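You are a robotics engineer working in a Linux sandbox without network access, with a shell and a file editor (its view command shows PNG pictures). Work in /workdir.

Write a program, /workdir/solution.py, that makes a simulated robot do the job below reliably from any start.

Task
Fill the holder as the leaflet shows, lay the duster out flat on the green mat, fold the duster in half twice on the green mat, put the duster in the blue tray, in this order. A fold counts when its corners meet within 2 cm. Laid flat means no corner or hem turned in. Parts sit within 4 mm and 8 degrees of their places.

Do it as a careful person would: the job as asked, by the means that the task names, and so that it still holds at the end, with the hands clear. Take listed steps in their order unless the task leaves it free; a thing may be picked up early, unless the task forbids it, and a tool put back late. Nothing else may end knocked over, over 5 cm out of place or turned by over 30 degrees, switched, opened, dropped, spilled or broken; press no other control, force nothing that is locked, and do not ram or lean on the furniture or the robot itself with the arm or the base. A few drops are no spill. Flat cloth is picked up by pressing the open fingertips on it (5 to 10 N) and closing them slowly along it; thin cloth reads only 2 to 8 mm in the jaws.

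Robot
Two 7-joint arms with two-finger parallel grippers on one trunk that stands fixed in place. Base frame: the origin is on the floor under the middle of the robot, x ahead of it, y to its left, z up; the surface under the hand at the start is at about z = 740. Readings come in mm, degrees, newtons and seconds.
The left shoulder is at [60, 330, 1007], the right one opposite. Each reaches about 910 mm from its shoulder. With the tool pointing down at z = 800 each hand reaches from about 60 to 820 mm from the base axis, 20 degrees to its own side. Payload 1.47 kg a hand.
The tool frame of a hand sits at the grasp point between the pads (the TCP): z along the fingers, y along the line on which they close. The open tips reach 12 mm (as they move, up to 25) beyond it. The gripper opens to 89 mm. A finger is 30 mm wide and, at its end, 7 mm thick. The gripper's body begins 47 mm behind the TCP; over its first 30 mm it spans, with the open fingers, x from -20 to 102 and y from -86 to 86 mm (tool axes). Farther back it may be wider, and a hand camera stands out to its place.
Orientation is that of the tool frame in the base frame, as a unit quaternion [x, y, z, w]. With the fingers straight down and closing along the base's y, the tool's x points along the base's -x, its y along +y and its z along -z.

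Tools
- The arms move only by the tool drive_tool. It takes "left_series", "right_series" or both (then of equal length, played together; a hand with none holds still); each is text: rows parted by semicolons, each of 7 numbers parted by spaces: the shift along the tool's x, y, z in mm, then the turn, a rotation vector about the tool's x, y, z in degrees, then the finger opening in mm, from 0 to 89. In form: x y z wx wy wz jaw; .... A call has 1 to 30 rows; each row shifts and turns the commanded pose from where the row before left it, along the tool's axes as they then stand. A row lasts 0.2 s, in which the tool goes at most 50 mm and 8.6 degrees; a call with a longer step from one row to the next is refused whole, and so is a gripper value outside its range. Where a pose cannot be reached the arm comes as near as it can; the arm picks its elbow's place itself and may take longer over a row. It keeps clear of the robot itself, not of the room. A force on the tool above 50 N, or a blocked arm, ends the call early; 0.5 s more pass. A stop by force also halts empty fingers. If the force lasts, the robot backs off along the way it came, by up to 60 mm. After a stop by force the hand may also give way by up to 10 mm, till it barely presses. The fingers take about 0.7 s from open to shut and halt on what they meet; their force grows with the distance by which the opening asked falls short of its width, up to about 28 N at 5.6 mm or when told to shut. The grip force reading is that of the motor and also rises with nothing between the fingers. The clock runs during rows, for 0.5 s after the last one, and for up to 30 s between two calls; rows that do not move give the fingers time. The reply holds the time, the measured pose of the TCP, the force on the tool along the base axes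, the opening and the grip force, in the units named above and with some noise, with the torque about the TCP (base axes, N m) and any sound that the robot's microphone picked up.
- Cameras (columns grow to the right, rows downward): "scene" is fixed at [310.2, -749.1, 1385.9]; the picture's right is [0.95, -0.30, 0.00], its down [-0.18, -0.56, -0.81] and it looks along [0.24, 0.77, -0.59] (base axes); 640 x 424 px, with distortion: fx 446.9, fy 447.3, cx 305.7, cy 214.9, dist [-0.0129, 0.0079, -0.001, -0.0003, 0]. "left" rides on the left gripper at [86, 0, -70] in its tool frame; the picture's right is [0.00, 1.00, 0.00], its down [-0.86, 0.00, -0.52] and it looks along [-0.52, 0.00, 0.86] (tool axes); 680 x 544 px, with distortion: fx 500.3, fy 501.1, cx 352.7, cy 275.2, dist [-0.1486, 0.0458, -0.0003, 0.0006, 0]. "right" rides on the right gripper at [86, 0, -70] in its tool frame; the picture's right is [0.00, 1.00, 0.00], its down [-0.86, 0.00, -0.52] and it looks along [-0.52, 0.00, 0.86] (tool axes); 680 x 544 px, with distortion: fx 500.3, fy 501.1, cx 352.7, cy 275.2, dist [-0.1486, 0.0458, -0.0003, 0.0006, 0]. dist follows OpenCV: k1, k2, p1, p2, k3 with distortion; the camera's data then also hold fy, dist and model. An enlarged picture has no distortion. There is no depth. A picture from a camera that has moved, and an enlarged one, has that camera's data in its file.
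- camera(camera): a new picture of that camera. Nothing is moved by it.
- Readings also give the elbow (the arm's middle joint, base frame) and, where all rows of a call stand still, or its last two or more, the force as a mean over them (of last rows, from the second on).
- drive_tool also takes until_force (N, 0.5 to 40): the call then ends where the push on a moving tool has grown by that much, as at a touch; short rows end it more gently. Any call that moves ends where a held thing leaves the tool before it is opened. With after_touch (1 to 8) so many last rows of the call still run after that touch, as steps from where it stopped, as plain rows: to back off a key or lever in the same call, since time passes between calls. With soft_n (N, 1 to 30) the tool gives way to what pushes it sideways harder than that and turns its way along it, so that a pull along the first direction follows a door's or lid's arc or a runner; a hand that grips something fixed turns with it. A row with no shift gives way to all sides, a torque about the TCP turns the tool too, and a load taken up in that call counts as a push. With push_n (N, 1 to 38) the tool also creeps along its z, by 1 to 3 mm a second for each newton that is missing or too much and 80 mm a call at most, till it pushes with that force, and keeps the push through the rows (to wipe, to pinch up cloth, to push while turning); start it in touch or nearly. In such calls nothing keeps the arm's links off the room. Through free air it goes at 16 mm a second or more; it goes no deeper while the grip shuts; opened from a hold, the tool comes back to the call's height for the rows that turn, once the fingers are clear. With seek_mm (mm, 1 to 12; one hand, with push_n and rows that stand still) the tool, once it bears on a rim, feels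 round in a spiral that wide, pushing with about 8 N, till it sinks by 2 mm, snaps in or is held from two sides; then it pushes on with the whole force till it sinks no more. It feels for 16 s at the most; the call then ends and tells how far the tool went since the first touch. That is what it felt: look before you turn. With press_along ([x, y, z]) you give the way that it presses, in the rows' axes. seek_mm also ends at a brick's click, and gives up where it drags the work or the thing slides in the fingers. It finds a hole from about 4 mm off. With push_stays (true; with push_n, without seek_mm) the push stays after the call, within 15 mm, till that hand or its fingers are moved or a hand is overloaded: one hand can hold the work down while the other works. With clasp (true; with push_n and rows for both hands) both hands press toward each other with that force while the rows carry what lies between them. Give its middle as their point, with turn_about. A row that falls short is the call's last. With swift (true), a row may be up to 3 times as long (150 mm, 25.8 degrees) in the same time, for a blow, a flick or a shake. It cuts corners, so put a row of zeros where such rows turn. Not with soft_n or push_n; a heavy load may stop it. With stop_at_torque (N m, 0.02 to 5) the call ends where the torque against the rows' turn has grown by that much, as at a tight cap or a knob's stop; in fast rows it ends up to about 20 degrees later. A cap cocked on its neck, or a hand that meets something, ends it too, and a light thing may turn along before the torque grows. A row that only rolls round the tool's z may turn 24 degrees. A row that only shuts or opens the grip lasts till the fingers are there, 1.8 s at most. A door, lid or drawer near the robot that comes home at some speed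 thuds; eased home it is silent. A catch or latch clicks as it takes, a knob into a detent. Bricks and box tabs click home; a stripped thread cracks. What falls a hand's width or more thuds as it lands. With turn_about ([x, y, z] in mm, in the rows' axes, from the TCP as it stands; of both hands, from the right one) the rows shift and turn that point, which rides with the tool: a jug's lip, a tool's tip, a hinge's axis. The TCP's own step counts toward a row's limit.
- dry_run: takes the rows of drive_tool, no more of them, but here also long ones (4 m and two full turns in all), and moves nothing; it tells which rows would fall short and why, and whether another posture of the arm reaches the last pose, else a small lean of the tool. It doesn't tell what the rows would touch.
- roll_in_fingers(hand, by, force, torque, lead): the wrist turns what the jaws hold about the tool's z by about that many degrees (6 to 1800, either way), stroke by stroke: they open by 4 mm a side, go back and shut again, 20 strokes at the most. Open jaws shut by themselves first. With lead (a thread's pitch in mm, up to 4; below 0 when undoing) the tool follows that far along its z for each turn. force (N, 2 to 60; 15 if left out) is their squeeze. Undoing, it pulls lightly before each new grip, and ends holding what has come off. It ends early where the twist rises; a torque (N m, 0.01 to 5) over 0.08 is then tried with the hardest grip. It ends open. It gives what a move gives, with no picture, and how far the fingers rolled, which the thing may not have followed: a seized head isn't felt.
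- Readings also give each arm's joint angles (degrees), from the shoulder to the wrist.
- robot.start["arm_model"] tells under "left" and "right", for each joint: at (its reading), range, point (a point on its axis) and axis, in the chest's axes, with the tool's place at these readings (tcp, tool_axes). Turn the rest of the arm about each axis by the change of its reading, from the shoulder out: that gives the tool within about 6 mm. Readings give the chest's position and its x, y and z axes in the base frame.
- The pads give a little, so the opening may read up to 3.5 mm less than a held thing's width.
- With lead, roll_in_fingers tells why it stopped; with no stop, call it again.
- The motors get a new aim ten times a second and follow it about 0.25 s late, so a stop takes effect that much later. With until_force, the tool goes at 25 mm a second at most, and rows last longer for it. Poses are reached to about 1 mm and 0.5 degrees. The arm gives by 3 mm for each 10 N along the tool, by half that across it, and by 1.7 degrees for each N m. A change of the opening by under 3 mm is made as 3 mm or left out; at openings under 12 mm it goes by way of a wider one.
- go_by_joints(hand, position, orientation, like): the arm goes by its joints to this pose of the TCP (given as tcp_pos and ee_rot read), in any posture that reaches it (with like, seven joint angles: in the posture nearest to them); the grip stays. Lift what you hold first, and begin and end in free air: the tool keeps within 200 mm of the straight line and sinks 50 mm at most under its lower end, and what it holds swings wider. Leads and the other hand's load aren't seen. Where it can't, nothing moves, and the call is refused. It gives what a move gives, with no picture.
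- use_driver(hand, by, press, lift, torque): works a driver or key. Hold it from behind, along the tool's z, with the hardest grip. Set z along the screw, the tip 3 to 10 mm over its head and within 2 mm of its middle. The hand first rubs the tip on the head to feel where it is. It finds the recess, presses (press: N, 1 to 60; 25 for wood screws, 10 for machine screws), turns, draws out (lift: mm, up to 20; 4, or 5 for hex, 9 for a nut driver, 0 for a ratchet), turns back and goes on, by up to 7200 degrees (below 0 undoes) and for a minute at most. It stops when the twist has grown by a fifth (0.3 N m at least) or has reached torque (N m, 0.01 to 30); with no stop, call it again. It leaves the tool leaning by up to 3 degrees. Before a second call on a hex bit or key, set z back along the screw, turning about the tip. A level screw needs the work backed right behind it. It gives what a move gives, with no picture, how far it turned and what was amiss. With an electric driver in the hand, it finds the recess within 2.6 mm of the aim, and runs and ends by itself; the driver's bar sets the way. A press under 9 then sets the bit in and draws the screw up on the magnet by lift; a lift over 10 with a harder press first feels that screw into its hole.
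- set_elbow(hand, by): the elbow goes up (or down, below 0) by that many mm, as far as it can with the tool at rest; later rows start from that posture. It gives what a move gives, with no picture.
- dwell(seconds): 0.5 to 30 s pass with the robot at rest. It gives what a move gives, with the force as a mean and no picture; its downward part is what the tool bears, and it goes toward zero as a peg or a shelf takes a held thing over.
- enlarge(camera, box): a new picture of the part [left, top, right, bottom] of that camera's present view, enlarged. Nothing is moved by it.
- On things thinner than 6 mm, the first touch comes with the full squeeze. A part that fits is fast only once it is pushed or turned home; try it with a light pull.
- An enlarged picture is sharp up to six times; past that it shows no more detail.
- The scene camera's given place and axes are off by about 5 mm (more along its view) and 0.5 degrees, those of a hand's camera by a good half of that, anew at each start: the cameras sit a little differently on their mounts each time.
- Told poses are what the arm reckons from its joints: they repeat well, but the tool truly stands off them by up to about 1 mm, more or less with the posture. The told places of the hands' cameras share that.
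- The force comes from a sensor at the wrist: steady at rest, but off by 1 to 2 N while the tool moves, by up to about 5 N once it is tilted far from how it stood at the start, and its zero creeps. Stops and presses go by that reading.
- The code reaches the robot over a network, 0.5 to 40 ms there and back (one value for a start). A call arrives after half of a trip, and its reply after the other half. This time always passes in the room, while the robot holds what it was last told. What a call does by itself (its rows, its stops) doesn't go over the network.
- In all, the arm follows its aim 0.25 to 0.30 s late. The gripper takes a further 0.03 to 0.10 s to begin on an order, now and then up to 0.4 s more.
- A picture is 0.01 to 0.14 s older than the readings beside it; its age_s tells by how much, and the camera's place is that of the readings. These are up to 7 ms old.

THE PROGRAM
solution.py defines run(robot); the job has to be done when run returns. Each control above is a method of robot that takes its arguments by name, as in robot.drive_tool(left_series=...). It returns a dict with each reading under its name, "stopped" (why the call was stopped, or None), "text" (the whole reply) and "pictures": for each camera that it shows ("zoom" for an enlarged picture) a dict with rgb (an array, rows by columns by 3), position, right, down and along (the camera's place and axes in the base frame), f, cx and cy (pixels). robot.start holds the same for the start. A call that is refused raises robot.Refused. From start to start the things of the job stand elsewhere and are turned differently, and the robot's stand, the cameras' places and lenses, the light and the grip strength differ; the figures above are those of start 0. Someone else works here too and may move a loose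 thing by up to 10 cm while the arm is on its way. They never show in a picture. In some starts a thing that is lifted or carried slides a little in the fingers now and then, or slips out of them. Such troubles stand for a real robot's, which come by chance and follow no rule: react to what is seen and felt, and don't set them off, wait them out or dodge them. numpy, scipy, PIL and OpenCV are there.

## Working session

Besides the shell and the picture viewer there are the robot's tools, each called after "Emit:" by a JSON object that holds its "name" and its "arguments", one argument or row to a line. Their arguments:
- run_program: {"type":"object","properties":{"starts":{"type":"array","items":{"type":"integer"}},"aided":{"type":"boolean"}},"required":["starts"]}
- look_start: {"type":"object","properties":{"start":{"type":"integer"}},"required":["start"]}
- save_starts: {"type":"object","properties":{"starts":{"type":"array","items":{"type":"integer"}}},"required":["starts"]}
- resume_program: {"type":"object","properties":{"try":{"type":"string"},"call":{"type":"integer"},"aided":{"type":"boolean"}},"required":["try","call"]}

Start 0 reads:
clock: 0.0
left_tcp_pos: [550.2, 311.7, 1010.1]
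left_ee_rot: [-0.001, 1.0, 0.0, 0.001]
left_force: [0.0, 0.0, 0.0]
left_moment: [0.0, 0.0, 0.0]
left_opening: 88.8
left_grip_force: 0.2
left_joint angles: [105.5, -33.2, -85.8, 105.0, -33.8, 79.7, -152.7]
left_elbow: [152.0, 467.8, 1254.0]
right_tcp_pos: [384.8, -73.4, 1066.7]
right_ee_rot: [0.0, 1.0, 0.0, 0.0]
right_force: [0.0, 0.0, 0.0]
right_moment: [0.0, 0.0, 0.0]
right_opening: 88.8
right_grip_force: 0.0
right_joint angles: [39.2, -12.7, -0.7, 113.9, -0.2, 78.7, -141.5]
right_elbow: [50.0, -339.0, 1304.0]
chest position: [-0.1, -0.1, 1006.9]
chest axes: [[1.0, 0.0, 0.0], [0.0, 1.0, 0.0], [0.0, 0.0, 1.0]]
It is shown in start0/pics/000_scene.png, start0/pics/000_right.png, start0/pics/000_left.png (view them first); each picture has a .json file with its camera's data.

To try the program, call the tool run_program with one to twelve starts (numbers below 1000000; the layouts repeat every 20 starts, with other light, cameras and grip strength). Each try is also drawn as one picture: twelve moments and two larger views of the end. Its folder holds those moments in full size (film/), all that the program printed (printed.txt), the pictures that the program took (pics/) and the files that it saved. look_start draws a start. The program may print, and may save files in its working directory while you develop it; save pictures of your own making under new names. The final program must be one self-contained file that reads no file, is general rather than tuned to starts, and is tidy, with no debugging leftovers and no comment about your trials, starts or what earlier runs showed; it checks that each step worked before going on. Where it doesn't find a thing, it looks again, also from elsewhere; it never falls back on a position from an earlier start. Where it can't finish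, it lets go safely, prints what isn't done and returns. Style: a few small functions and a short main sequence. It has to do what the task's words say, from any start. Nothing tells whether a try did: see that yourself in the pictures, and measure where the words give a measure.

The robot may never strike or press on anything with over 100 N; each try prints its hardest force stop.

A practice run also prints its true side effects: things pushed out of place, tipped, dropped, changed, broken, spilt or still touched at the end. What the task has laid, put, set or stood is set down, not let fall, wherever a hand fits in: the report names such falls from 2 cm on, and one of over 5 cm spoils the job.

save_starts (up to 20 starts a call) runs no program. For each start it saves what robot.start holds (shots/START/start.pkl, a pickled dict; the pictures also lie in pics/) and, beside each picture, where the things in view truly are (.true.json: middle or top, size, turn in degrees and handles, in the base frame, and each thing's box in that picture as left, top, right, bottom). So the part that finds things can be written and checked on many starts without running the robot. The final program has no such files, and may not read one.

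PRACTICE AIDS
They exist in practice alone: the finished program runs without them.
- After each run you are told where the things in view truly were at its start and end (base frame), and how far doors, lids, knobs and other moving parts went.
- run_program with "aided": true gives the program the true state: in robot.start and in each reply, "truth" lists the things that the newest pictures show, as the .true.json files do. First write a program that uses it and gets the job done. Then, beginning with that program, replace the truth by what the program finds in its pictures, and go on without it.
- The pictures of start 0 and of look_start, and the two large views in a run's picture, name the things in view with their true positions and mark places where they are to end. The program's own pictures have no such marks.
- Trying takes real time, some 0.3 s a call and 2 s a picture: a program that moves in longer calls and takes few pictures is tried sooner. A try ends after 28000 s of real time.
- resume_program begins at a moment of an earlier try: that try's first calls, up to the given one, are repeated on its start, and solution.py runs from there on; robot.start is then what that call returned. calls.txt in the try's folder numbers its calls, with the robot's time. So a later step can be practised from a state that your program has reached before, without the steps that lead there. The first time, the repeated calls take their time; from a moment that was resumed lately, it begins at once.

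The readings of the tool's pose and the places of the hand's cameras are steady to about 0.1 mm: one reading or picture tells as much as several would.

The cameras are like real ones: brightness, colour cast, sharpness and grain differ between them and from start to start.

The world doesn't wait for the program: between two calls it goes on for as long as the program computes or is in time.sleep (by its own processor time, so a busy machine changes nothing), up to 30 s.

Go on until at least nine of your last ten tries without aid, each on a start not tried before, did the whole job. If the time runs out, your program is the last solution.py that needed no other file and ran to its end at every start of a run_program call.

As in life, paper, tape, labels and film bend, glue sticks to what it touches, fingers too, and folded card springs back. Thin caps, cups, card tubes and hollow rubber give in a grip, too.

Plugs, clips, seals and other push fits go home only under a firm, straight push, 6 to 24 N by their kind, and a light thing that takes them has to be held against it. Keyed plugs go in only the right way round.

```bash
cd /workdir && ls -laR . | head -50 && cat start0/pics/*.json && nproc && free -g && python3 -V
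```

```text
.:
total 16
drwxr-xr-x  4 agent agent 4096 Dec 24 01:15 .
drwxr-xr-x 22 root  root  4096 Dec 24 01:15 ..
drwxr-xr-x  2 agent agent 4096 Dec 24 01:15 pics
drwxr-xr-x  3 agent agent 4096 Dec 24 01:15 start0

./pics:
total 8
drwxr-xr-x 2 agent agent 4096 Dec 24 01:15 .
drwxr-xr-x 4 agent agent 4096 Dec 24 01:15 ..

./start0:
total 12
drwxr-xr-x 3 agent agent 4096 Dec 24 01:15 .
drwxr-xr-x 4 agent agent 4096 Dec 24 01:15 ..
drwxr-xr-x 2 agent agent 4096 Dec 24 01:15 pics

./start0/pics:
total 1212
drwxr-xr-x 2 agent agent   4096 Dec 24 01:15 .
drwxr-xr-x 3 agent agent   4096 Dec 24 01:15 ..
-rw-r--r-- 1 agent agent    273 Jan  1  1970 000_left.json
-rw-r--r-- 1 agent agent 421378 Jan  1  1970 000_left.png
-rw-r--r-- 1 agent agent    273 Jan  1  1970 000_right.json
-rw-r--r-- 1 agent agent 423463 Jan  1  1970 000_right.png
-rw-r--r-- 1 agent agent    275 Jan  1  1970 000_scene.json
-rw-r--r-- 1 agent agent 372586 Jan  1  1970 000_scene.png
{"position": [463.0, 311.7, 1079.0], "right": [-0.0025, 1.0, -0.0007], "down": [0.8543, 0.0026, 0.5197], "along": [0.5197, 0.0006, -0.8543], "f": 500.3, "cx": 352.7, "cy": 275.2, "fy": 501.1, "dist": [-0.1486, 0.0458, -0.0003, 0.0006, 0], "model": "radial", "age_s": 0.045}{"position": [298.3, -71.6, 1136.8], "right": [-0.0015, 1.0, -0.0004], "down": [0.8552, 0.0015, 0.5183], "along": [0.5183, 0.0005, -0.8552], "f": 500.3, "cx": 352.7, "cy": 275.2, "fy": 501.1, "dist": [-0.1486, 0.0458, -0.0003, 0.0006, 0], "model": "radial", "age_s": 0.026}{"position": [310.2, -749.1, 1385.9], "right": [0.9537, -0.3009, 0.0], "down": [-0.1771, -0.5612, -0.8085], "along": [0.2433, 0.771, -0.5885], "f": 446.9, "cx": 305.7, "cy": 214.9, "fy": 447.3, "dist": [-0.0129, 0.0079, -0.001, -0.0003, 0], "model": "radial", "age_s": 0.026}2
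               total        used        free      shared  buff/cache   available
Mem:               3           0           3           0           0           3
Swap:              0           0           0
Python 3.13.15
```

View /workdir/start0/pics/000_scene.png

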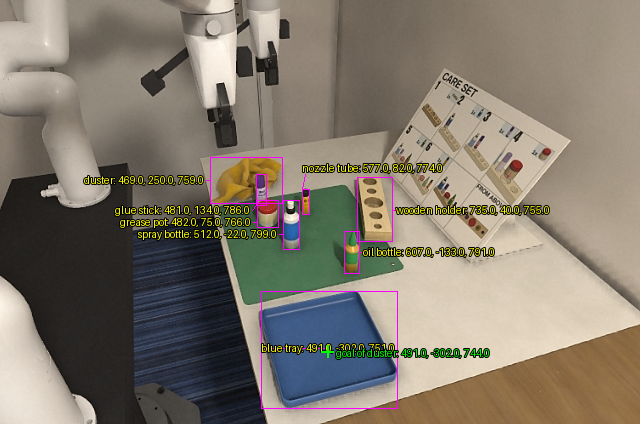

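View /workdir/start0/pics/000_right.png

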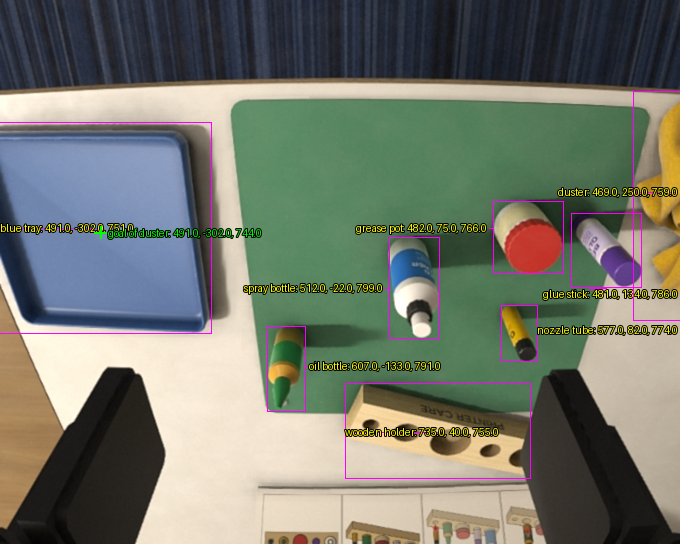

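View /workdir/start0/pics/000_left.png

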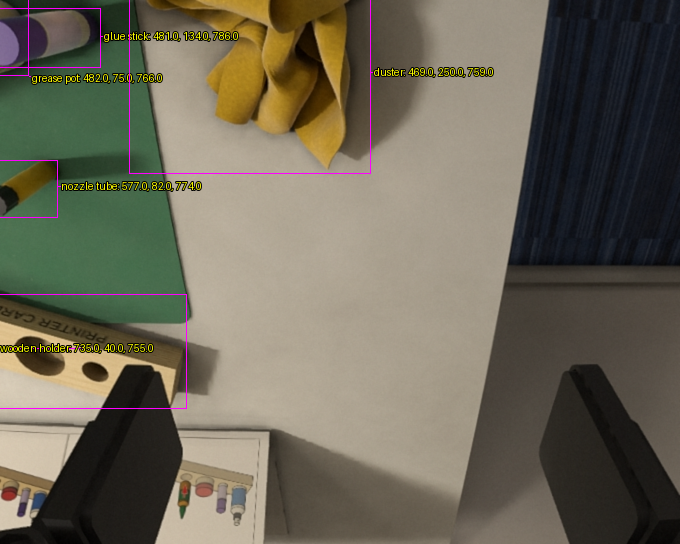

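Emit:
{"name": "save_starts", "arguments": {
  "starts": [0,1,2,3,4,5,6,7,8,9,10,11,12,13,14,15,16,17,18,19]
}}

```text
shots/0: start.pkl, pics/000_scene.true.json, pics/000_right.true.json, pics/000_left.true.json
shots/1: start.pkl, pics/000_scene.true.json, pics/000_right.true.json, pics/000_left.true.json
shots/2: start.pkl, pics/000_scene.true.json, pics/000_right.true.json, pics/000_left.true.json
shots/3: start.pkl, pics/000_scene.true.json, pics/000_right.true.json, pics/000_left.true.json
shots/4: start.pkl, pics/000_scene.true.json, pics/000_right.true.json, pics/000_left.true.json
shots/5: start.pkl, pics/000_scene.true.json, pics/000_right.true.json, pics/000_left.true.json
shots/6: start.pkl, pics/000_scene.true.json, pics/000_right.true.json, pics/000_left.true.json
shots/7: start.pkl, pics/000_scene.true.json, pics/000_right.true.json, pics/000_left.true.json
shots/8: start.pkl, pics/000_scene.true.json, pics/000_right.true.json, pics/000_left.true.json
shots/9: start.pkl, pics/000_scene.true.json, pics/000_right.true.json, pics/000_left.true.json
shots/10: start.pkl, pics/000_scene.true.json, pics/000_right.true.json, pics/000_left.true.json
shots/11: start.pkl, pics/000_scene.true.json, pics/000_right.true.json, pics/000_left.true.json
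shots/12: start.pkl, pics/000_scene.true.json, pics/000_right.true.json, pics/000_left.true.json
shots/13: start.pkl, pics/000_scene.true.json, pics/000_right.true.json, pics/000_left.true.json
shots/14: start.pkl, pics/000_scene.true.json, pics/000_right.true.json, pics/000_left.true.json
shots/15: start.pkl, pics/000_scene.true.json, pics/000_right.true.json, pics/000_left.true.json
shots/16: start.pkl, pics/000_scene.true.json, pics/000_right.true.json, pics/000_left.true.json
shots/17: start.pkl, pics/000_scene.true.json, pics/000_right.true.json, pics/000_left.true.json
shots/18: start.pkl, pics/000_scene.true.json, pics/000_right.true.json, pics/000_left.true.json
shots/19: start.pkl, pics/000_scene.true.json, pics/000_right.true.json, pics/000_left.true.json
```

```bash
cd /workdir && ls -R shots/0 && cat shots/0/pics/000_scene.true.json && python3 -c "
import pickle
s=pickle.load(open('shots/0/start.pkl','rb'))
for k,v in s.items():
    if k=='pictures':
        for c,p in v.items(): print(c,{a:(b if a!='rgb' else b.shape) for a,b in p.items()})
    else: print(k,repr(v))
"; pip list 2>/dev/null
```

```text
shots/0:
pics
start.pkl

shots/0/pics:
000_left.json
000_left.png
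000_left.true.json
000_right.json
000_right.png
000_right.true.json
000_scene.json
000_scene.png
000_scene.true.json
{"time_s": 0.0, "things": [{"name": "wooden holder", "centre": [735.0, 40.0, 755.0], "size": [232.0, 58.0, 27.0], "yaw": -109.0, "tilt": 1, "foot_top_z": [740.0, 770.0], "box": [357, 177, 392, 241]}, {"name": "spray bottle", "centre": [512.0, -22.0, 799.0], "size": [34.0, 34.0, 114.0], "yaw": -138.0, "tilt": 0, "foot_top_z": [742.0, 856.0], "box": [283, 200, 299, 249]}, {"name": "glue stick", "centre": [481.0, 134.0, 786.0], "size": [22.0, 22.0, 88.0], "yaw": 9.0, "tilt": 0, "foot_top_z": [742.0, 830.0], "box": [256, 174, 266, 205]}, {"name": "grease pot", "centre": [482.0, 75.0, 766.0], "size": [45.0, 45.0, 48.0], "yaw": 149.0, "tilt": 0, "foot_top_z": [742.0, 790.0], "box": [257, 200, 278, 227]}, {"name": "oil bottle", "centre": [607.0, -133.0, 791.0], "size": [28.0, 28.0, 98.0], "yaw": 152.0, "tilt": 0, "foot_top_z": [742.0, 840.0], "box": [344, 231, 359, 273]}, {"name": "nozzle tube", "centre": [577.0, 82.0, 774.0], "size": [16.0, 16.0, 64.0], "yaw": 14.0, "tilt": 0, "foot_top_z": [742.0, 806.0], "box": [302, 189, 309, 214]}, {"name": "duster", "centre": [469.0, 250.0, 759.0], "corners": [[364.0, 202.0, 741.0], [453.0, 179.0, 751.0], [576.0, 292.0, 756.0], [402.0, 295.0, 748.0]], "top_z": 811.0, "own_corners": [[576.0, 292.0, 756.0], [538.0, 220.0, 758.0], [364.0, 202.0, 741.0], [465.0, 319.0, 741.0]], "lies_open": 0.24, "box": [210, 157, 282, 203]}, {"name": "green mat", "top": [547.0, 2.0, 742.0], "size": [340.0, 340.0], "yaw": -90.0}, {"name": "blue tray", "top": [491.0, -302.0, 744.0], "size": [182.0, 182.0], "yaw": -92.0}, {"name": "blue tray", "centre": [491.0, -302.0, 751.0], "size": [190.0, 190.0, 22.0], "yaw": -92.0, "tilt": 0, "foot_top_z": [740.0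, 762.0], "box": [261, 291, 397, 408]}]}stopped None
text 'clock: 0.0\nleft_tcp_pos: [550.2, 311.7, 1010.1]\nleft_ee_rot: [-0.001, 1.0, 0.0, 0.001]\nleft_force: [0.0, 0.0, 0.0]\nleft_moment: [0.0, 0.0, 0.0]\nleft_opening: 88.8\nleft_grip_force: 0.2\nleft_joint angles: [105.5, -33.2, -85.8, 105.0, -33.8, 79.7, -152.7]\nleft_elbow: [152.0, 467.8, 1254.0]\nright_tcp_pos: [384.8, -73.4, 1066.7]\nright_ee_rot: [0.0, 1.0, 0.0, 0.0]\nright_force: [0.0, 0.0, 0.0]\nright_moment: [0.0, 0.0, 0.0]\nright_opening: 88.8\nright_grip_force: 0.0\nright_joint angles: [39.2, -12.7, -0.7, 113.9, -0.2, 78.7, -141.5]\nright_elbow: [50.0, -339.0, 1304.0]\nchest position: [-0.1, -0.1, 1006.9]\nchest axes: [[1.0, 0.0, 0.0], [0.0, 1.0, 0.0], [0.0, 0.0, 1.0]]'
clock 0.0
left_tcp_pos [550.2, 311.7, 1010.1]
left_ee_rot [-0.001, 1.0, 0.0, 0.001]
left_force [0.0, 0.0, 0.0]
left_moment [0.0, 0.0, 0.0]
left_opening 88.8
left_grip_force 0.2
left_joint angles [105.5, -33.2, -85.8, 105.0, -33.8, 79.7, -152.7]
left_elbow [152.0, 467.8, 1254.0]
right_tcp_pos [384.8, -73.4, 1066.7]
right_ee_rot [0.0, 1.0, 0.0, 0.0]
right_force [0.0, 0.0, 0.0]
right_moment [0.0, 0.0, 0.0]
right_opening 88.8
right_grip_force 0.0
right_joint angles [39.2, -12.7, -0.7, 113.9, -0.2, 78.7, -141.5]
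right_elbow [50.0, -339.0, 1304.0]
chest position [-0.1, -0.1, 1006.9]
chest axes [[1.0, 0.0, 0.0], [0.0, 1.0, 0.0], [0.0, 0.0, 1.0]]
scene {'position': array([ 310.2, -749.1, 1385.9]), 'right': array([ 0.9537, -0.3009,  0.    ]), 'down': array([-0.1771, -0.5612, -0.8085]), 'along': array([ 0.2433,  0.771 , -0.5885]), 'f': 446.9, 'cx': 305.7, 'cy': 214.9, 'fy': 447.3, 'dist': array([-0.0129,  0.0079, -0.001 , -0.0003,  0.    ]), 'model': 'radial', 'age_s': 0.026, 'rgb': (424, 640, 3)}
right {'position': array([ 298.3,  -71.6, 1136.8]), 'right': array([-1.5e-03,  1.0e+00, -4.0e-04]), 'down': array([0.8552, 0.0015, 0.5183]), 'along': array([ 5.183e-01,  5.000e-04, -8.552e-01]), 'f': 500.3, 'cx': 352.7, 'cy': 275.2, 'fy': 501.1, 'dist': array([-0.1486,  0.0458, -0.0003,  0.0006,  0.    ]), 'model': 'radial', 'age_s': 0.026, 'rgb': (544, 680, 3)}
left {'position': array([ 463. ,  311.7, 1079. ]), 'right': array([-2.5e-03,  1.0e+00, -7.0e-04]), 'down': array([0.8543, 0.0026, 0.5197]), 'along': array([ 5.197e-01,  6.000e-04, -8.543e-01]), 'f': 500.3, 'cx': 352.7, 'cy': 275.2, 'fy': 501.1, 'dist': array([-0.1486,  0.0458, -0.0003,  0.0006,  0.    ]), 'model': 'radial', 'age_s': 0.045, 'rgb': (544, 680, 3)}
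arm_model {'left': {'at': [105.49, -33.23, -85.85, 104.96, -33.78, 79.66, -152.7], 'range': [[-175.0, 175.0], [-116.0, 118.0], [-175.0, 175.0], [-3.0, 181.0], [-175.0, 175.0], [-95.0, 178.0], [-175.0, 175.0]], 'point': [[60.0, 330.0, 0.0], [60.0, 330.0, 0.0], [102.9, 484.7, 245.1], [152.5, 467.7, 247.2], [482.1, 346.6, 249.8], [482.1, 346.6, 249.8], [549.9, 311.8, 152.9]], 'axis': [[0.0, 0.0, -1.0], [0.9637, -0.2671, 0.0], [-0.1464, -0.5281, -0.8365], [0.2926, 0.7846, -0.5466], [-0.8752, 0.4501, 0.1775], [0.4574, 0.8892, 0.0007], [-0.0021, 0.0003, 1.0]], 'slides': [False, False, False, False, False, False, False], 'tcp': [550.2, 311.7, 3.1], 'tool_axes': [[-1.0, -0.0014, -0.0021], [-0.0014, 1.0, -0.0003], [0.0021, -0.0003, -1.0]]}, 'right': {'at': [39.17, -12.67, -0.73, 113.92, -0.19, 78.74, -141.53], 'range': [[-175.0, 175.0], [-116.0, 118.0], [-175.0, 175.0], [-3.0, 181.0], [-175.0, 175.0], [-95.0, 178.0], [-175.0, 175.0]], 'point': [[60.0, -330.0, 0.0], [60.0, -330.0, 0.0], [10.2, -370.6, 285.9], [50.3, -338.8, 297.4], [325.2, -120.5, 306.6], [325.2, -120.5, 306.6], [384.7, -73.2, 209.6]], 'axis': [[0.0, 0.0, 1.0], [-0.6316, 0.7753, 0.0], [-0.1701, -0.1386, 0.9756], [-0.6219, 0.7831, 0.0028], [0.7678, 0.6103, -0.195], [-0.6224, 0.7827, -0.0005], [0.0005, -0.0002, -1.0]], 'slides': [False, False, False, False, False, False, False], 'tcp': [384.8, -73.3, 59.8], 'tool_axes': [[-1.0, -0.0003, -0.0005], [-0.0003, 1.0, -0.0002], [0.0005, -0.0002, -1.0]]}}
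```

```bash
cd /workdir && mkdir -p v && python3 -c "
import pickle,numpy as np,cv2
for cam in ['scene','right','left']:
  for part in range(2):
    ims=[]
    for i in range(part*10,part*10+10):
        s=pickle.load(open(f'shots/{i}/start.pkl','rb'))
        im=s['pictures'][cam]['rgb'][:,:,::-1].copy()
        im=cv2.resize(im,(640,424) if cam=='scene' else (500,400))
        cv2.putText(im,str(i),(10,30),0,1,(0,0,255),2)
        ims.append(im)
    ims+= [np.zeros_like(ims[0])]*2
    cv2.imwrite(f'v/{cam}{part}.jpg',np.vstack([np.hstack(ims[r*3:r*3+3]) for r in range(4)]))
"
```

```text
(no output)
```

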